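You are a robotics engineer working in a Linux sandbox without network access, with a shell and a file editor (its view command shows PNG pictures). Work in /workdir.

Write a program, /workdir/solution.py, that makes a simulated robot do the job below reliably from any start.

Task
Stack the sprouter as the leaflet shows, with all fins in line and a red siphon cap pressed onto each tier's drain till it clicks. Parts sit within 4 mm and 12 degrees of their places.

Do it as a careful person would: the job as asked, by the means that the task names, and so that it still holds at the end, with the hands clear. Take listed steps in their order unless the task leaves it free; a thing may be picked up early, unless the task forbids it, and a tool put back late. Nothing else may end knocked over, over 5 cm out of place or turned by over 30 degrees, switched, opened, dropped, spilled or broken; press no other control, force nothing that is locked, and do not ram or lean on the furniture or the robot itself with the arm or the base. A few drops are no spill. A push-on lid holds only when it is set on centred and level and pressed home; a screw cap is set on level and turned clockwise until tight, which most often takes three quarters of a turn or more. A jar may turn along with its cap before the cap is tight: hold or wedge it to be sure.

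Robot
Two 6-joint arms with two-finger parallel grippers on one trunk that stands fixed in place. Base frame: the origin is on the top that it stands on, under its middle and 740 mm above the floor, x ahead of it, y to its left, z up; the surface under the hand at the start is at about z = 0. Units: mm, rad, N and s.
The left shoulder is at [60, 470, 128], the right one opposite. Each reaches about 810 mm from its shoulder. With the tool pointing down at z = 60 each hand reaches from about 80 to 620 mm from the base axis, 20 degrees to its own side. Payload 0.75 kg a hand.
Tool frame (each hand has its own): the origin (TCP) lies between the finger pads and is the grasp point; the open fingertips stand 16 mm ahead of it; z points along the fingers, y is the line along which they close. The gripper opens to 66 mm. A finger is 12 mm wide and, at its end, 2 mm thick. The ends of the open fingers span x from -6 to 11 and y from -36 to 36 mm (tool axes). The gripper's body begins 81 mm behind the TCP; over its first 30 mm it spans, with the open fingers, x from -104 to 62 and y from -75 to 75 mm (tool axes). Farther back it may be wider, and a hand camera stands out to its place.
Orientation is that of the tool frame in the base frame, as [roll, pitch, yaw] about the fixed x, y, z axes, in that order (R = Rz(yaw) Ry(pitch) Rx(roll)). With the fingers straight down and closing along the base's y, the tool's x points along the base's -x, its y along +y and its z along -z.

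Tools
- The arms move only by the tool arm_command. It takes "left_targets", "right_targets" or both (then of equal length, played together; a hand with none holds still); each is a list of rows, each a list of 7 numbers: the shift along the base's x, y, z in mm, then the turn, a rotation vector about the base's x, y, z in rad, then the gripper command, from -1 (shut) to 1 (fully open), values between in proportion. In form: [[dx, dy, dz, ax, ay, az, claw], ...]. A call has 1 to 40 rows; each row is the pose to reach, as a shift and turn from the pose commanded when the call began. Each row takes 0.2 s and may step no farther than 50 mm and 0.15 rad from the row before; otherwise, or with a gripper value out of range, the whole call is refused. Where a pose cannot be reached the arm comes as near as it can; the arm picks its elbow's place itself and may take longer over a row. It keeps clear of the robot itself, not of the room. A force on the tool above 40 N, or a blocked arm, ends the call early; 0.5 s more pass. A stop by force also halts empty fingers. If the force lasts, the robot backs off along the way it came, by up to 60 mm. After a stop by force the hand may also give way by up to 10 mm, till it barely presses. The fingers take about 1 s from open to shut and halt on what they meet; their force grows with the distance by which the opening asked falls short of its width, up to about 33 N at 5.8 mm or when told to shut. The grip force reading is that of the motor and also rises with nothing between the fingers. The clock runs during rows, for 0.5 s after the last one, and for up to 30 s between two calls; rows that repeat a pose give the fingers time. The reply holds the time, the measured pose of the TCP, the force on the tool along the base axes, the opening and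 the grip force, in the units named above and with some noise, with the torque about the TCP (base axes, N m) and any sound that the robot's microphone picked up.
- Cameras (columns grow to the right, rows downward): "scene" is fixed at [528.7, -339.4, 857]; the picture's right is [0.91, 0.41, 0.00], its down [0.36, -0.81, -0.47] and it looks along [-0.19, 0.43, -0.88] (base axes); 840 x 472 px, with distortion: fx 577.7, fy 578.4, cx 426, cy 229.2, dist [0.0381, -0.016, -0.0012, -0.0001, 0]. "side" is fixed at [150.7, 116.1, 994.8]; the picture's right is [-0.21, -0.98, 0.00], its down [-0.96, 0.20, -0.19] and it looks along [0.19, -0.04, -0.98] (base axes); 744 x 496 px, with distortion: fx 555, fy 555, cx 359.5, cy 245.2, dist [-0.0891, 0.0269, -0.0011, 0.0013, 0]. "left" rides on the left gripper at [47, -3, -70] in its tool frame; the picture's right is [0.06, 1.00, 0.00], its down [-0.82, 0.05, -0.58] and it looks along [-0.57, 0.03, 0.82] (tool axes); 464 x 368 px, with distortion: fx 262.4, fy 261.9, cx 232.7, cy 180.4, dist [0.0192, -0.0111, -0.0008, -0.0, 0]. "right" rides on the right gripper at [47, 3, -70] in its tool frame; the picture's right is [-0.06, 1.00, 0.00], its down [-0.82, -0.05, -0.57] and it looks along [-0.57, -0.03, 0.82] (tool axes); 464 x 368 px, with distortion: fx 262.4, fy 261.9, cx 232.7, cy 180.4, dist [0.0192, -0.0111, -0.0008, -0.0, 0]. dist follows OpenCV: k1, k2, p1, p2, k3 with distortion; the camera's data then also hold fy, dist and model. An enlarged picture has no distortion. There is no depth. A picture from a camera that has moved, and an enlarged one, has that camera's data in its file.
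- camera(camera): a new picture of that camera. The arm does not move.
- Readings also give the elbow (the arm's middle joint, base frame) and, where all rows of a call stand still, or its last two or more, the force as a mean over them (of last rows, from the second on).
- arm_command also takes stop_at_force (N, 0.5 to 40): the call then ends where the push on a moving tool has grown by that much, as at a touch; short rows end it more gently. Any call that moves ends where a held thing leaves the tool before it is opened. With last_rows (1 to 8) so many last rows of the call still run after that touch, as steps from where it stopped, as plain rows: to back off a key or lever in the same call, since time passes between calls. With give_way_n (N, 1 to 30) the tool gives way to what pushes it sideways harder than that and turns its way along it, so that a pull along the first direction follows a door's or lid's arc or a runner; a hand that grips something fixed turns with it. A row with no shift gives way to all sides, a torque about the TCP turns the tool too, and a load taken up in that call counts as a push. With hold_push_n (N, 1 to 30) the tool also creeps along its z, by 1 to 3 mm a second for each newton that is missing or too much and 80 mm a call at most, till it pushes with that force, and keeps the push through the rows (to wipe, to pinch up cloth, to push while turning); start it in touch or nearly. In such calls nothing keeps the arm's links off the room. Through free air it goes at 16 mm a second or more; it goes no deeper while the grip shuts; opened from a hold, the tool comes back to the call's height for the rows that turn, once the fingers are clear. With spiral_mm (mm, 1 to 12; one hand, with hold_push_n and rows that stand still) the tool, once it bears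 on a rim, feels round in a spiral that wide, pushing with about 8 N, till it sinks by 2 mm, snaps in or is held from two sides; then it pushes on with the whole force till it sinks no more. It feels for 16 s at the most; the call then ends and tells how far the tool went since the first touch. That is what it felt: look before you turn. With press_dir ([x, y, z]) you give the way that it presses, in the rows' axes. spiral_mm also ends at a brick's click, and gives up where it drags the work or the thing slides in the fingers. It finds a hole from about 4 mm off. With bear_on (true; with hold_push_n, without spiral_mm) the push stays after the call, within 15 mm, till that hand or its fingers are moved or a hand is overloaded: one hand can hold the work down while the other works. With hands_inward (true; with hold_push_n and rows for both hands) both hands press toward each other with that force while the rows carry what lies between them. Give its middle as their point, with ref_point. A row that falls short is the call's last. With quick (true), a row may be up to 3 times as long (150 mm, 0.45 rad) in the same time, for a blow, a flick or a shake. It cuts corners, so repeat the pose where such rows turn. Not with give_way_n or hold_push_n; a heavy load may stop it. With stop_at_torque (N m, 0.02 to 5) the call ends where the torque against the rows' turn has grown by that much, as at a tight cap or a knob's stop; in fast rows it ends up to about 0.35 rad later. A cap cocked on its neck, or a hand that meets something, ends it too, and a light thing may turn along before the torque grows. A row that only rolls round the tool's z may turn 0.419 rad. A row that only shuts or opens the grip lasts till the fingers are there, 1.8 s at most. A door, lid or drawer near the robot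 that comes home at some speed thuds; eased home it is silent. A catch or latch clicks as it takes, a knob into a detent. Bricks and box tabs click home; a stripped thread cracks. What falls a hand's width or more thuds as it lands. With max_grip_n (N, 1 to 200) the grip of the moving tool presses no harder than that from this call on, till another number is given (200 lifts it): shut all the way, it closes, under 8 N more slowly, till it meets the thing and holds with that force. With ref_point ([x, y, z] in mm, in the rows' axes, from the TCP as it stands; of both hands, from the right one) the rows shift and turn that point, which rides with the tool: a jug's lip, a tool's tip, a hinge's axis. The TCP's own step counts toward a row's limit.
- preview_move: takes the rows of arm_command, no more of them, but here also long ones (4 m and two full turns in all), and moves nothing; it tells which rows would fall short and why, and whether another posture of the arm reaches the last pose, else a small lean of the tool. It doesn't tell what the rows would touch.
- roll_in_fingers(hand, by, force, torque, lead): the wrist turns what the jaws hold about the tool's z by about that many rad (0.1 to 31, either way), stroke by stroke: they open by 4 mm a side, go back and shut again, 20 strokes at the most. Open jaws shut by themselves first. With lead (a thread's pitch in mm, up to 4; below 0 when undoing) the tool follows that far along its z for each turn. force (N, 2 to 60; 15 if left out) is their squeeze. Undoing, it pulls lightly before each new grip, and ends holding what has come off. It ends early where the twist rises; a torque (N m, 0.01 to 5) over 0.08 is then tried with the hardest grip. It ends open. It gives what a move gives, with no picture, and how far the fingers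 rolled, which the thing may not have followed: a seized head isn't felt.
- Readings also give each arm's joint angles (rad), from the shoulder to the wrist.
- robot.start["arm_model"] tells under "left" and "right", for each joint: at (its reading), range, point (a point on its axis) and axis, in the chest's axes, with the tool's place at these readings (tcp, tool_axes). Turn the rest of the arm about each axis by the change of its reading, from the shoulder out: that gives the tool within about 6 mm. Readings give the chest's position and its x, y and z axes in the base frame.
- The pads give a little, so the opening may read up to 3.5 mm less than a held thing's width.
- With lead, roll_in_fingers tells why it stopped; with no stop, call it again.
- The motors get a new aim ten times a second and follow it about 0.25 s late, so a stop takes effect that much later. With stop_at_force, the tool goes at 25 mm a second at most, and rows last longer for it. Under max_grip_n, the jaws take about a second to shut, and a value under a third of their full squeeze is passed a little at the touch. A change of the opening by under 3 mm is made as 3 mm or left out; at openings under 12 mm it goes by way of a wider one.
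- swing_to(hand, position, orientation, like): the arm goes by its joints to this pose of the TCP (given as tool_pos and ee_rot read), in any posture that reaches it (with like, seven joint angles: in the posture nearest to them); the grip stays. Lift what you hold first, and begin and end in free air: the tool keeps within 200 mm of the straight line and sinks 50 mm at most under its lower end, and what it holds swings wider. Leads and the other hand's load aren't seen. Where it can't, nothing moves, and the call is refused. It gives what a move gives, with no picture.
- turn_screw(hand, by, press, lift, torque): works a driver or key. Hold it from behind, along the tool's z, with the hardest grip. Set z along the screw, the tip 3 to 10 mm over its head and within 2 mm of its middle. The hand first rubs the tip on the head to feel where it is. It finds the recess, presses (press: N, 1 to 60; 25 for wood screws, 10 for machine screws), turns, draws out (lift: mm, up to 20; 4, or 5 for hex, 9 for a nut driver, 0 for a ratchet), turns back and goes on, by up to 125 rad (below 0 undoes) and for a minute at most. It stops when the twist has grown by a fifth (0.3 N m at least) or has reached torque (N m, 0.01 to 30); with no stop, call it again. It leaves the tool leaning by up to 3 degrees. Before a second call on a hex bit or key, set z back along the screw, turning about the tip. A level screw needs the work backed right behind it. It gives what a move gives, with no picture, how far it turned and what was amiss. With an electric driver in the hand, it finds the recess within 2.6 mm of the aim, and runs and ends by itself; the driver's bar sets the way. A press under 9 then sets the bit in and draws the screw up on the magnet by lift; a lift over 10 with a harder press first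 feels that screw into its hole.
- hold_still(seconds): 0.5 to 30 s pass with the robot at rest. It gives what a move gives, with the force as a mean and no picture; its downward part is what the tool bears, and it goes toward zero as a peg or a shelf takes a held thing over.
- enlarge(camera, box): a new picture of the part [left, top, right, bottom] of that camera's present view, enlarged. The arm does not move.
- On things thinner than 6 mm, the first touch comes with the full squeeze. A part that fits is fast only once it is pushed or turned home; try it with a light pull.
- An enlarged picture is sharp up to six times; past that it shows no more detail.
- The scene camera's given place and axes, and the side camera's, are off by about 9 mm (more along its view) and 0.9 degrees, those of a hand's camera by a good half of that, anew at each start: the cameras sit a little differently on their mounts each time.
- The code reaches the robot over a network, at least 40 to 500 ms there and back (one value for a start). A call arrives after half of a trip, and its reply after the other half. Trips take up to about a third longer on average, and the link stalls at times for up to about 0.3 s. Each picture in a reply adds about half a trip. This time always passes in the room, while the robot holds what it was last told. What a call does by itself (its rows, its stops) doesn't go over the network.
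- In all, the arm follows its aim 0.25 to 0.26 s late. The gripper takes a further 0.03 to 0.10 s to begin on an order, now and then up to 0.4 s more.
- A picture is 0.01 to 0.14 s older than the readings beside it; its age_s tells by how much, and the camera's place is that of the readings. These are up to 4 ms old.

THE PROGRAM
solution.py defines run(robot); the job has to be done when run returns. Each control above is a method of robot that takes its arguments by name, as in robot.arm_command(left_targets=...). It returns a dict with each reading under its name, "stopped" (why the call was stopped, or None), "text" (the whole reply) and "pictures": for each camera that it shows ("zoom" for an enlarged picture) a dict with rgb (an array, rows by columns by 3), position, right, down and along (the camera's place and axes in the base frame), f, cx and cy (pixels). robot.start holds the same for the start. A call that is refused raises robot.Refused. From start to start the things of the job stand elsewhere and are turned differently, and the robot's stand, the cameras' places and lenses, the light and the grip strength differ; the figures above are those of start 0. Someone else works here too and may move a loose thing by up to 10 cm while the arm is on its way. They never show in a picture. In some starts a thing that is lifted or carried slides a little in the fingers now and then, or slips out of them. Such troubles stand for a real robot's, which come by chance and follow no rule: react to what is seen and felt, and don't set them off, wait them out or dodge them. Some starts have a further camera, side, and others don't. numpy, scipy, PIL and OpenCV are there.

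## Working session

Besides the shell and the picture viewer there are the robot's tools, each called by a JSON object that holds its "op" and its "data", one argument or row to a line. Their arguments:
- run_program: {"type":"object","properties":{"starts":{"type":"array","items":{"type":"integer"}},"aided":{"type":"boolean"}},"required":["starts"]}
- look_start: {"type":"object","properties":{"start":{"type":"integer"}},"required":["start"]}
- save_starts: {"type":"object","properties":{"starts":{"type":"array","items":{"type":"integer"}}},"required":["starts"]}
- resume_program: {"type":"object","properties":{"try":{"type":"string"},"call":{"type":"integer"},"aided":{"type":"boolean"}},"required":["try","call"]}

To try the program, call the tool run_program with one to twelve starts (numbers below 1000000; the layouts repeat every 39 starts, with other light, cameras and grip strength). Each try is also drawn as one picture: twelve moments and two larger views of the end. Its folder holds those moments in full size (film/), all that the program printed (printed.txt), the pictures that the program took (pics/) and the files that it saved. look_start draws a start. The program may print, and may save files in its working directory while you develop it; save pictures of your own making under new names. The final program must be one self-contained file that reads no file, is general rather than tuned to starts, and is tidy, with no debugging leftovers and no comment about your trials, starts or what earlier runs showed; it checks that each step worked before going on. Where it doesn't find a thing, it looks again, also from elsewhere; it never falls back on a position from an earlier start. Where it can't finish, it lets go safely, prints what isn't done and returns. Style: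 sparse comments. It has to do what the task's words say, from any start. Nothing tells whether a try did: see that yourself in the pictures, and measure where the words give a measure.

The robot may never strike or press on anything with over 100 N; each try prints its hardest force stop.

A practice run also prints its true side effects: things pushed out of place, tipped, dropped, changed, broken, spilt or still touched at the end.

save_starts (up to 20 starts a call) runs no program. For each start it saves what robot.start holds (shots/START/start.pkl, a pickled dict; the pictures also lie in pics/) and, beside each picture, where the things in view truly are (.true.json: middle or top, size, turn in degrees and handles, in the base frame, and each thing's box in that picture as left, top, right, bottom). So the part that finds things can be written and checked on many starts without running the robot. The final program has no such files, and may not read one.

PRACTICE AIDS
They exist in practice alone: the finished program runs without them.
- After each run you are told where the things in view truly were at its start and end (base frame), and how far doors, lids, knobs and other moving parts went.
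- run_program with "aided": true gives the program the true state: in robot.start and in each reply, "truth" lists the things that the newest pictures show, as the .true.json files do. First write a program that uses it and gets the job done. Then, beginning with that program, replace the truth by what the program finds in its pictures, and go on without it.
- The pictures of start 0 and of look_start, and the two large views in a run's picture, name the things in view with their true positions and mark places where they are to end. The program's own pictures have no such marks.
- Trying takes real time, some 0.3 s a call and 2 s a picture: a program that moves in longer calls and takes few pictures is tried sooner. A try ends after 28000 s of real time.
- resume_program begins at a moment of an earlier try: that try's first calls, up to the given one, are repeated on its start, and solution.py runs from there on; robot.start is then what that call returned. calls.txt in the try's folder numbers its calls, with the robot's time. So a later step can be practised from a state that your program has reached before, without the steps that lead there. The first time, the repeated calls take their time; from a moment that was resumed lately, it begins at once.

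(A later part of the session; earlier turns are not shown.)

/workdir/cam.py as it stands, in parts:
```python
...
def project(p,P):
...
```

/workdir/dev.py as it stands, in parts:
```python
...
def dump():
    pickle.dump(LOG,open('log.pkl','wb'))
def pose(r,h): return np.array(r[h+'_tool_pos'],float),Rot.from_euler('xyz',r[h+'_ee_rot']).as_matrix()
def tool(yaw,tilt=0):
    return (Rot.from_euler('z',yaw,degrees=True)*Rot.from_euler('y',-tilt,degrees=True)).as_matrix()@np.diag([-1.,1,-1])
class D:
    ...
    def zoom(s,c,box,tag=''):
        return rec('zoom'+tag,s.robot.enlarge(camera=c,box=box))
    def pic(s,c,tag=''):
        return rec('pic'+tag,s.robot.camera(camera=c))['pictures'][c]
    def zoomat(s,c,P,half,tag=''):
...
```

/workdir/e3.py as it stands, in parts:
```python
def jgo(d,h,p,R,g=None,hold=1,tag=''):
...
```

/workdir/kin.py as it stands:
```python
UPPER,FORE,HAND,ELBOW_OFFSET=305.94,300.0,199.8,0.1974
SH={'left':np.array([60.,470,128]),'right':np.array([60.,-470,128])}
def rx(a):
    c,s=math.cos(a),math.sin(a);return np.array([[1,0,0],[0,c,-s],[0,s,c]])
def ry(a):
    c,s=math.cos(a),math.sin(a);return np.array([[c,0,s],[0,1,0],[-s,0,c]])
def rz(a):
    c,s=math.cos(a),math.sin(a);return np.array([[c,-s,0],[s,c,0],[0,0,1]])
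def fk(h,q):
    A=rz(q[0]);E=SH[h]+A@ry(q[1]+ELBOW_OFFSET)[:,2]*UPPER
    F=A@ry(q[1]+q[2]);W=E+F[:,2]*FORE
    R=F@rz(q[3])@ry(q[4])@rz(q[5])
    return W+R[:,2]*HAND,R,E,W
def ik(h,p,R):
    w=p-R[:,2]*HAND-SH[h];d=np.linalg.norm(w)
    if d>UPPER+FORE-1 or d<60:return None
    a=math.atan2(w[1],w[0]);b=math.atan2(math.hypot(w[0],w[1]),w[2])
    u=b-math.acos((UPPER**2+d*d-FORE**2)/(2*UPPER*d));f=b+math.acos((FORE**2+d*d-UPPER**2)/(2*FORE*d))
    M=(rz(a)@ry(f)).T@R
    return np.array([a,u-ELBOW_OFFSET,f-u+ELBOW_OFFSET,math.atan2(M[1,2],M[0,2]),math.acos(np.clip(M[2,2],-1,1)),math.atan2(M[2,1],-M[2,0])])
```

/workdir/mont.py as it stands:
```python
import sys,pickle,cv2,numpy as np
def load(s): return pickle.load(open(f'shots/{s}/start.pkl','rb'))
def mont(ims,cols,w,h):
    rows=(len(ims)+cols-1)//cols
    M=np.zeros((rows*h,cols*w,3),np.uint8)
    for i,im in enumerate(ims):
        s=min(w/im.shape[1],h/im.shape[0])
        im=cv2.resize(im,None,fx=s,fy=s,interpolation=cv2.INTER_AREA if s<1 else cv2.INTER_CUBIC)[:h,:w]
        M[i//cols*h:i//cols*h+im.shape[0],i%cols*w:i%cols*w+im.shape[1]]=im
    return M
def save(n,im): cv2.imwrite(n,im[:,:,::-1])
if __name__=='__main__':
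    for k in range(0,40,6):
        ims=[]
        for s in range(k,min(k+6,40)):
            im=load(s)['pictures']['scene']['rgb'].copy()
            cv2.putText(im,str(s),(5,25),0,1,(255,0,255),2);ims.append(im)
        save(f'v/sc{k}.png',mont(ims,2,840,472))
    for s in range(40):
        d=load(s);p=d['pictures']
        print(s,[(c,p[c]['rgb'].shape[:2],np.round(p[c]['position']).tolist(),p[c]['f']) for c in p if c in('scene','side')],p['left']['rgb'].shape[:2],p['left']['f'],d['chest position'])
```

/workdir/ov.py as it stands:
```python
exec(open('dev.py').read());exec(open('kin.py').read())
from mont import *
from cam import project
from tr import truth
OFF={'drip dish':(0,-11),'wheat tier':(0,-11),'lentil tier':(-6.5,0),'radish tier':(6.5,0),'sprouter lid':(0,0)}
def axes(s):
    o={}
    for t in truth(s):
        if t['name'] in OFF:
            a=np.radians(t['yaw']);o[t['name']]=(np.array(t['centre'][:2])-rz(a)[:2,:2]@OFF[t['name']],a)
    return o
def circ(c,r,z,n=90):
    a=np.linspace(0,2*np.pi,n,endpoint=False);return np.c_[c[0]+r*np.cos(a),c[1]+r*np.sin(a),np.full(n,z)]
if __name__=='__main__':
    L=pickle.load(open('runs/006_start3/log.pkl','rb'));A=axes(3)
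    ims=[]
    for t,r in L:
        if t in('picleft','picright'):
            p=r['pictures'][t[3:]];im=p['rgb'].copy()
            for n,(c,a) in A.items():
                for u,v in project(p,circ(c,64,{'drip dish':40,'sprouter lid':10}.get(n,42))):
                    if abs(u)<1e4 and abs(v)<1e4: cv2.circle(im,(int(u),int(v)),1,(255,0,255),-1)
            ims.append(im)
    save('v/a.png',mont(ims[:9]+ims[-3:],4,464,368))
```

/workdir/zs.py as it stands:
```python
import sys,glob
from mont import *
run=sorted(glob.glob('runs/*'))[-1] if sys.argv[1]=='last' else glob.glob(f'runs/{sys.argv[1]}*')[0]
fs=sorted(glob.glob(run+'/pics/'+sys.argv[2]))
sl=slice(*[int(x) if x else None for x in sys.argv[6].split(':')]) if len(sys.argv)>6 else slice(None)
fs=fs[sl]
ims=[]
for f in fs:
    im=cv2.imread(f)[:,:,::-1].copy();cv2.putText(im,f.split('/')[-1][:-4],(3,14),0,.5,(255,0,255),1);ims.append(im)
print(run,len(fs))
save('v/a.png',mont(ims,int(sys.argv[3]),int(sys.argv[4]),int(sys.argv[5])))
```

View /workdir/v/a.png

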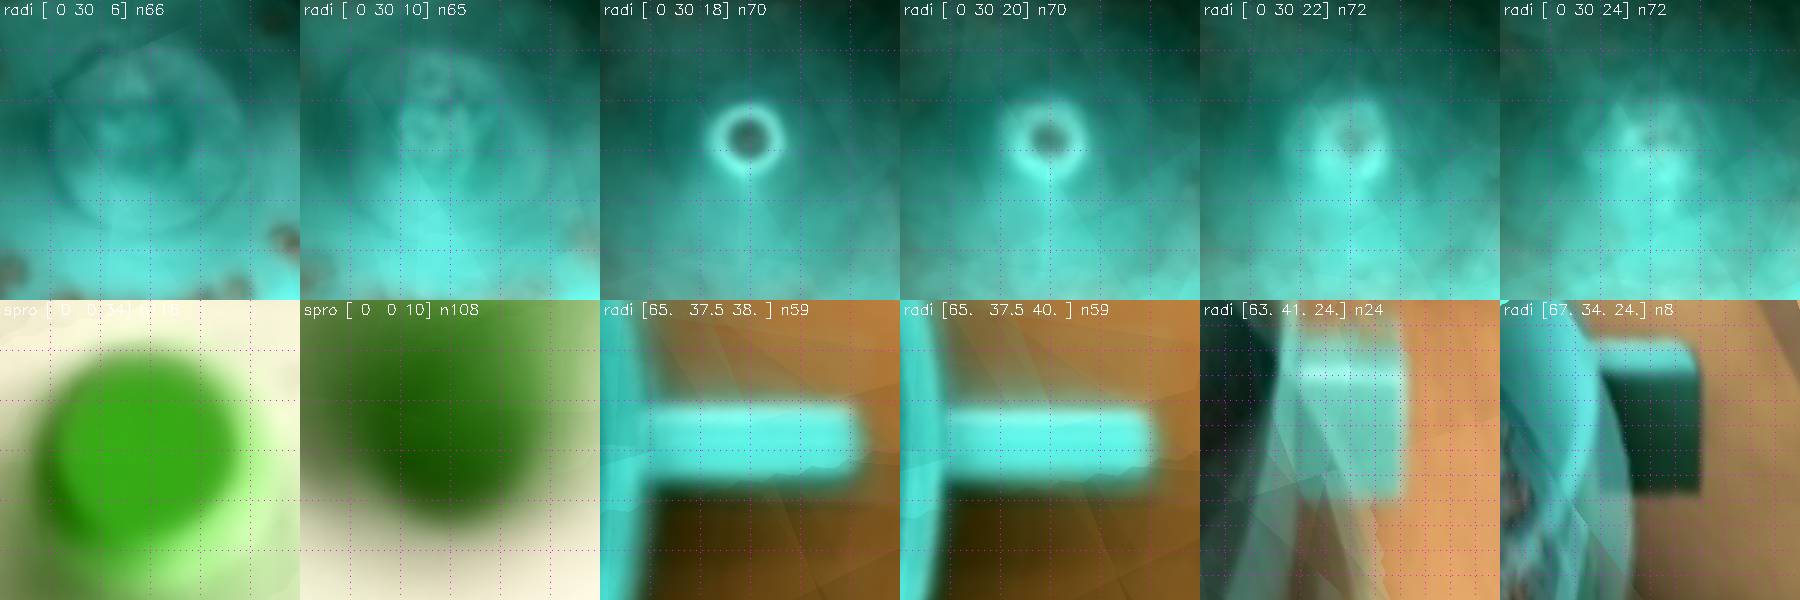

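```bash
cd /workdir
python3 - <<'E'
s=open('e3.py').read();open('jgo.py','w').write(s[:s.index('def run')])
E
cat > e4.py <<'E'
def run(robot):
    d=D(robot)
    try:
        jgo(d,'right',[300,-200,260],tool(60,30))
        jgo(d,'right',[330,-60,250],tool(90,55))
        for yaw in(0,-90):
            jgo(d,'left',[320,200,200],tool(yaw))
            for g in(1,-.4):
                jgo(d,'left',[320,200,200],tool(yaw),g=g,hold=5)
                d.zoomat('right',[320,200,260],150)
                d.zoomat('right',[320,200,215],55)
        jgo(d,'left',[380,400,200],tool(0))
        for g in(1,.5,0,-.5,-1):
            jgo(d,'left',[380,400,200],tool(0),g=g,hold=5)
            d.pic('left','g');d.zoom('left',[120,70,350,255],'g')
    finally: dump()
E
cat dev.py kin.py jgo.py e4.py > solution.py
```

```text
(no output)
```

{"op": "run_program", "data": {
  "starts": [3]
}}

```text
start 3: the program ran to its end; ended at 35 s after 40 calls; force stops 0; side effects: none; picture: runs/007_start3/film.png
truly, at the start (base frame, mm): drip dish middle [285.0, 129.0, 20.0], turned -91.0 degrees; wheat tier middle [306.0, -78.0, 21.0], turned -69.0 degrees; lentil tier middle [475.0, 194.0, 21.0], turned -40.0 degrees; radish tier middle [261.0, 330.0, 21.0], turned 165.0 degrees; sprouter lid middle [491.0, 20.0, 17.0], turned -90.0 degrees; siphon cap middle [578.0, -151.0, 9.0], turned 20.0 degrees; siphon cap middle [484.0, -135.0, 9.0], turned 169.0 degrees; siphon cap middle [492.0, 323.0, 9.0], turned 116.0 degrees; pineapple cube middle [319.0, -255.0, 25.0], turned -89.0 degrees; carrot stub middle [382.0, -254.0, 19.0], turned -89.0 degrees; cucumber round middle [445.0, -252.0, 24.0], turned -69.0 degrees; pineapple cube middle [318.0, -326.0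, 25.0], turned -66.0 degrees; kale floret middle [510.0, -252.0, 23.0], turned -85.0 degrees; carrot stub middle [381.0, -325.0, 19.0], turned -111.0 degrees; shallow foil pan middle [382.0, -325.0, 11.0], turned -90.0 degrees; apple wedge middle [253.0, -326.0, 18.0], turned -108.0 degrees
truly, at the end (base frame, mm): drip dish middle [285.0, 129.0, 20.0], turned -91.0 degrees; wheat tier middle [306.0, -78.0, 21.0], turned -69.0 degrees; lentil tier middle [475.0, 194.0, 21.0], turned -40.0 degrees; radish tier middle [261.0, 330.0, 21.0], turned 165.0 degrees; sprouter lid middle [491.0, 20.0, 17.0], turned -90.0 degrees; siphon cap middle [578.0, -151.0, 9.0], turned 20.0 degrees; siphon cap middle [492.0, 323.0, 9.0], turned 116.0 degrees; carrot stub middle [382.0, -254.0, 19.0], turned -89.0 degrees; cucumber round middle [445.0, -252.0, 24.0], turned -69.0 degrees; kale floret middle [510.0, -252.0, 23.0], turned -85.0 degrees; shot cap middle [326.0, 695.0, 8.0], turned 90.0 degrees; rack handle middle [415.0, 730.0, 72.0], turned -90.0 degrees; apple wedge middle [253.0, -326.0, 18.0], turned -108.0 degrees; shallow foil pan middle [382.0, -325.0, 11.0], turned -90.0 degrees; cucumber round middle [446.0, -324.0, 24.0], turned -103.0 degrees; shot cap middle [258.0, 695.0, 8.0], turned 90.0 degrees
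```

```bash
cd /workdir; python3 zs.py last '*zoom.png' 4 464 374 0:12
```

```text
runs/007_start3 12
```

View /workdir/v/a.png

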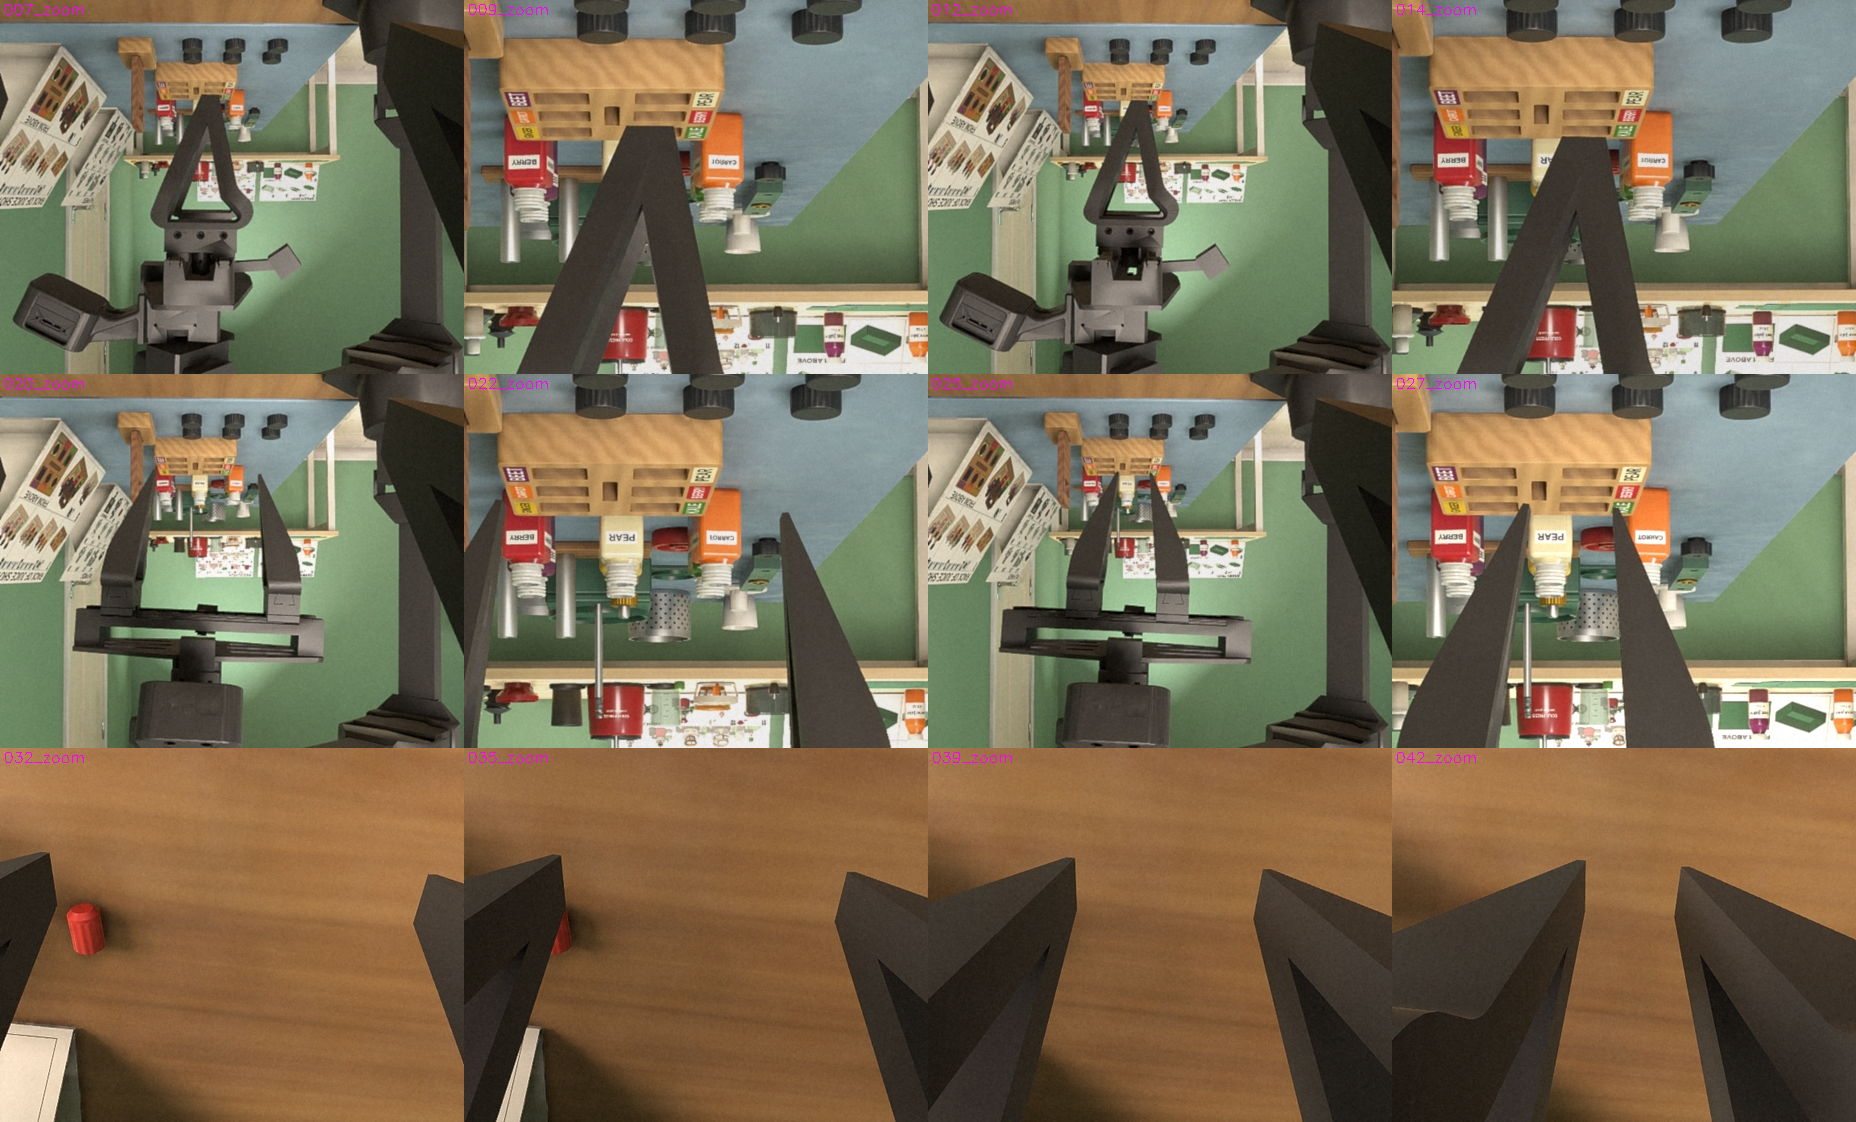

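```bash
cd /workdir
cat > e5.py <<'E'
def run(robot):
    d=D(robot);rng=np.random.default_rng(2);h='left';O=[]
    try:
        jgo(d,'right',[200,-450,260],tool(0))
        for p,R in(([290,120,130],tool(-55)),([290,120,130],tool(40)),([420,330,100],tool(-20))):
            jgo(d,h,p,R);q0=ik(h,*d.cmd[h]);qc=q0.copy()
            for i in range(24):
                qc=q0+np.radians(rng.uniform(-1.5,1.5,6)) if i%3==0 else qc+np.radians(rng.uniform(-.4,.4,6))
                jgo(d,h,*fk(h,qc)[:2],hold=0)
                a=ik(h,*pose(d.r,h))
                if i%6==0:d.r=robot.hold_still(seconds=1.5)
                O.append((qc,a,ik(h,*pose(d.r,h)),d.r[h+'_force']))
    finally: pickle.dump(O,open('fr.pkl','wb'))
E
cat dev.py kin.py jgo.py e5.py > solution.py
```

```text
(no output)
```

{"op": "run_program", "data": {
  "starts": [3,10]
}}

```text
start 3: the program ran to its end; ended at 93 s after 88 calls; force stops 0; side effects: none; picture: runs/008_start3/film.png
truly, at the start (base frame, mm): drip dish middle [285.0, 129.0, 20.0], turned -91.0 degrees; wheat tier middle [306.0, -78.0, 21.0], turned -69.0 degrees; lentil tier middle [475.0, 194.0, 21.0], turned -40.0 degrees; radish tier middle [261.0, 330.0, 21.0], turned 165.0 degrees; sprouter lid middle [491.0, 20.0, 17.0], turned -90.0 degrees; siphon cap middle [578.0, -151.0, 9.0], turned 20.0 degrees; siphon cap middle [484.0, -135.0, 9.0], turned 169.0 degrees; siphon cap middle [492.0, 323.0, 9.0], turned 116.0 degrees; pineapple cube middle [319.0, -255.0, 25.0], turned -89.0 degrees; carrot stub middle [382.0, -254.0, 19.0], turned -89.0 degrees; cucumber round middle [445.0, -252.0, 24.0], turned -69.0 degrees; pineapple cube middle [318.0, -326.0, 25.0], turned -66.0 degrees; kale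 floret middle [510.0, -252.0, 23.0], turned -85.0 degrees; carrot stub middle [381.0, -325.0, 19.0], turned -111.0 degrees; shallow foil pan middle [382.0, -325.0, 11.0], turned -90.0 degrees; apple wedge middle [253.0, -326.0, 18.0], turned -108.0 degrees
truly, at the end (base frame, mm): drip dish middle [285.0, 129.0, 20.0], turned -91.0 degrees; wheat tier middle [306.0, -78.0, 21.0], turned -69.0 degrees; lentil tier middle [475.0, 194.0, 21.0], turned -40.0 degrees; radish tier middle [261.0, 330.0, 21.0], turned 165.0 degrees; sprouter lid middle [491.0, 20.0, 17.0], turned -90.0 degrees; siphon cap middle [578.0, -151.0, 9.0], turned 20.0 degrees; siphon cap middle [484.0, -135.0, 9.0], turned 169.0 degrees; siphon cap middle [492.0, 323.0, 9.0], turned 116.0 degrees; apple wedge middle [256.0, -397.0, 18.0], turned -109.0 degrees; pineapple cube middle [316.0, -395.0, 25.0], turned -105.0 degrees; apple wedge middle [253.0, -326.0, 18.0], turned -108.0 degrees; carrot stub middle [382.0, -395.0, 19.0], turned -70.0 degrees; week box middle [324.0, -650.0, 30.0], turned -90.0 degrees; apple wedge middle [253.0, -252.0, 18.0], turned -68.0 degrees; carrot stub middle [381.0, -325.0, 19.0], turned -111.0 degrees; pineapple cube middle [319.0, -255.0, 25.0], turned -89.0 degrees

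start 10: the program ran to its end; ended at 98 s after 88 calls; force stops 0; side effects: none; picture: runs/008_start10/film.png
truly, at the start (base frame, mm): drip dish middle [268.0, 112.0, 20.0], turned -128.0 degrees; wheat tier middle [222.0, -92.0, 21.0], turned 75.0 degrees; lentil tier middle [475.0, 194.0, 21.0], turned -40.0 degrees; radish tier middle [228.0, 328.0, 21.0], turned 99.0 degrees; sprouter lid middle [457.0, -30.0, 17.0], turned -88.0 degrees; siphon cap middle [537.0, -133.0, 9.0], turned 12.0 degrees; siphon cap middle [405.0, -125.0, 9.0], turned -93.0 degrees; siphon cap middle [483.0, 325.0, 9.0], turned 17.0 degrees; pineapple cube middle [319.0, -255.0, 25.0], turned -89.0 degrees; carrot stub middle [382.0, -254.0, 19.0], turned -89.0 degrees; apple wedge middle [253.0, -252.0, 18.0], turned -68.0 degrees; cucumber round middle [445.0, -252.0, 24.0], turned -69.0 degrees; pineapple cube middle [318.0, -326.0, 25.0], turned -66.0 degrees; kale floret middle [510.0, -252.0, 23.0], turned -85.0 degrees; carrot stub middle [381.0, -325.0, 19.0], turned -111.0 degrees; shallow foil pan middle [382.0, -325.0, 11.0], turned -90.0 degrees
truly, at the end (base frame, mm): drip dish middle [268.0, 112.0, 20.0], turned -128.0 degrees; wheat tier middle [222.0, -92.0, 21.0], turned 75.0 degrees; lentil tier middle [475.0, 194.0, 21.0], turned -40.0 degrees; radish tier middle [228.0, 328.0, 21.0], turned 99.0 degrees; sprouter lid middle [457.0, -30.0, 17.0], turned -88.0 degrees; siphon cap middle [537.0, -133.0, 9.0], turned 12.0 degrees; siphon cap middle [405.0, -125.0, 9.0], turned -93.0 degrees; siphon cap middle [483.0, 325.0, 9.0], turned 17.0 degrees; apple wedge middle [256.0, -397.0, 18.0], turned -109.0 degrees; pineapple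 cube middle [316.0, -395.0, 25.0], turned -105.0 degrees; apple wedge middle [253.0, -326.0, 18.0], turned -108.0 degrees; pineapple cube middle [318.0, -326.0, 25.0], turned -66.0 degrees; carrot stub middle [382.0, -395.0, 19.0], turned -70.0 degrees; apple wedge middle [253.0, -252.0, 18.0], turned -68.0 degrees; week box middle [324.0, -650.0, 30.0], turned -90.0 degrees; carrot stub middle [381.0, -325.0, 19.0], turned -111.0 degrees
```

```bash
cd /workdir; python3 -c "
import pickle,numpy as np,glob
import cv2
im=np.full((2*230,6*300,3),255,np.uint8)
for k,f in enumerate(sorted(glob.glob('runs/008*/fr.pkl'))):
  O=pickle.load(open(f,'rb'));C=np.degrees([o[0] for o in O]);A=np.degrees([o[1] for o in O]);B=np.degrees([o[2] for o in O])
  print(f,'creep',np.round(np.abs(A-B)[::6].mean(0),2))
  for j in range(6):
    cv2.line(im,(j*300,k*230+115),(j*300+300,k*230+115),(0,0,0));cv2.line(im,(j*300+150,k*230),(j*300+150,k*230+230),(0,0,0))
    for y in(-1,1):cv2.line(im,(j*300,k*230+115+y*60),(j*300+300,k*230+115+y*60),(200,200,200))
    for i in range(1,72):
      if i%24==0:continue
      cv2.circle(im,(int(j*300+150+(A[i,j]-B[i-1,j])*80),int(k*230+115-(C[i,j]-A[i,j])*60)),3,[(255,0,0),(0,160,0),(0,0,255)][i//24],-1)
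cv2.imwrite('v/a.png',im)
"
```

```text
runs/008_start10/fr.pkl creep [0.05 0.07 0.09 0.1  0.1  0.08]
runs/008_start3/fr.pkl creep [0.03 0.05 0.1  0.06 0.08 0.06]
```

View /workdir/v/a.png

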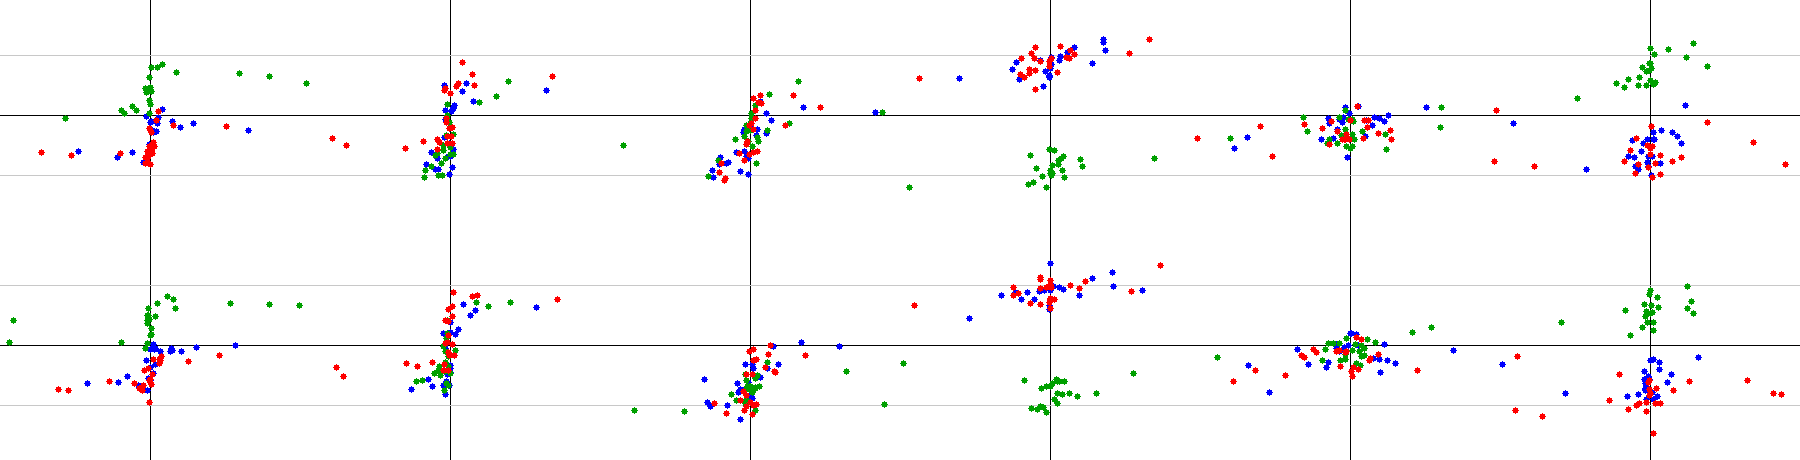

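```bash
cd /workdir
cat > col.py <<'E'
from fit0 import *
np.set_printoptions(precision=2,suppress=True,linewidth=170)
im=np.full((700,1000,3),255,np.uint8)
def plot(c,col,r=2):
    l=np.log(np.array(c,float)+8);cv2.circle(im,(int(450+(l[0]-l[1])*260),int(560-(l[1]-l[2])*260)),r,col,-1)
COL={'drip dish':(120,120,120),'wheat tier':(0,170,0),'lentil tier':(230,200,0),'radish tier':(0,190,220),'sprouter lid':(0,0,0),'siphon cap':(255,0,0),'carrot stub':(255,130,0),'apple wedge':(255,0,255)}
hs={}
for s in range(40):
    d=load(s)
    for cam,p in d['pictures'].items():
        rgb=p['rgb'];T=__import__('json').load(open(f'shots/{s}/pics/000_{cam}.true.json'))['things']
        for t in T:
            if t['name'] not in COL:continue
            l,u,r,b=t['box'];l=max(l,0);u=max(u,0);c=rgb[u:b,l:r].reshape(-1,3)
            if len(c)<30:continue
            hsv=cv2.cvtColor(c[None],cv2.COLOR_RGB2HSV_FULL)[0].astype(float);h=(hsv[:,0]*360/256+30)%360-30;sat=hsv[:,1]/255;v=hsv[:,2]
            m={'wheat tier':(h>70)&(h<150)&(sat>.25)&(v>50),'lentil tier':(h>38)&(h<70)&(sat>.55)&(v>80),'radish tier':(h>140)&(h<210)&(sat>.25)&(v>50),'siphon cap':(h<13)&(sat>.45)&(v>50),'carrot stub':(h<32)&(sat>.5)&(v>150),'apple wedge':(h<20)&(sat>.45)}.get(t['name'],(sat<.35)&(v>130))
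            if m.sum()>15:plot(np.median(c[m],0),COL[t['name']])
        if cam in('scene','side'):
            for P in([380,330,0],[150,100,0],[380,-50,0]):
                u=project(p,P)[0].astype(int)
                if 3<u[0]<rgb.shape[1]-3 and 3<u[1]<rgb.shape[0]-3:
                    c=np.median(rgb[u[1]-2:u[1]+3,u[0]-2:u[0]+3].reshape(-1,3),0)
                    if c[0]>90:plot(c,(140,80,30))
for k in np.arange(-1.5,2.1,.5):
    cv2.line(im,(int(450+k*260),0),(int(450+k*260),700),(200,200,200) if k else (0,0,0));cv2.line(im,(0,int(560-k*260)),(1000,int(560-k*260)),(200,200,200) if k else (0,0,0))
save('v/a.png',im)
E
python3 col.py
```

```text
Traceback (most recent call last):
  File "/workdir/col.py", line 14, in <module>
    l,u,r,b=t['box'];l=max(l,0);u=max(u,0);c=rgb[u:b,l:r].reshape(-1,3)
            ~^^^^^^^
KeyError: 'box'
```

View /workdir/v/a.png

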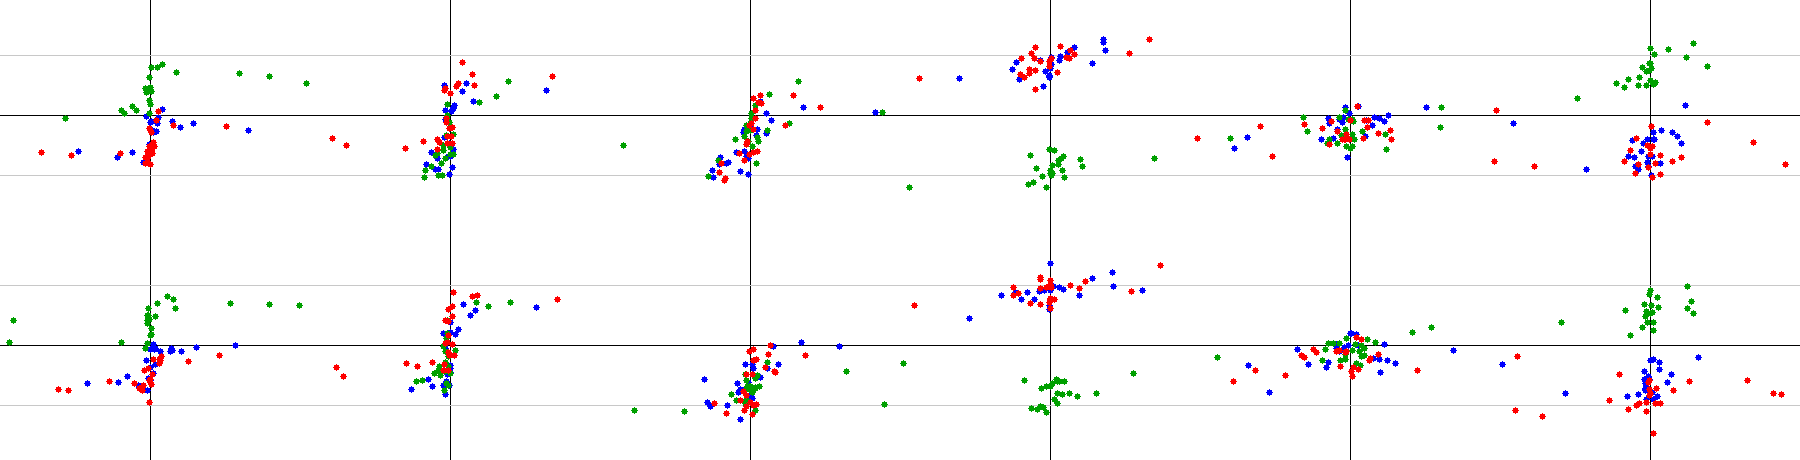

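```bash
cd /workdir; sed -i "s/if t\['name'\] not in COL:continue/if t['name'] not in COL or 'box' not in t:continue/" col.py; python3 col.py
```

```text
(no output)
```

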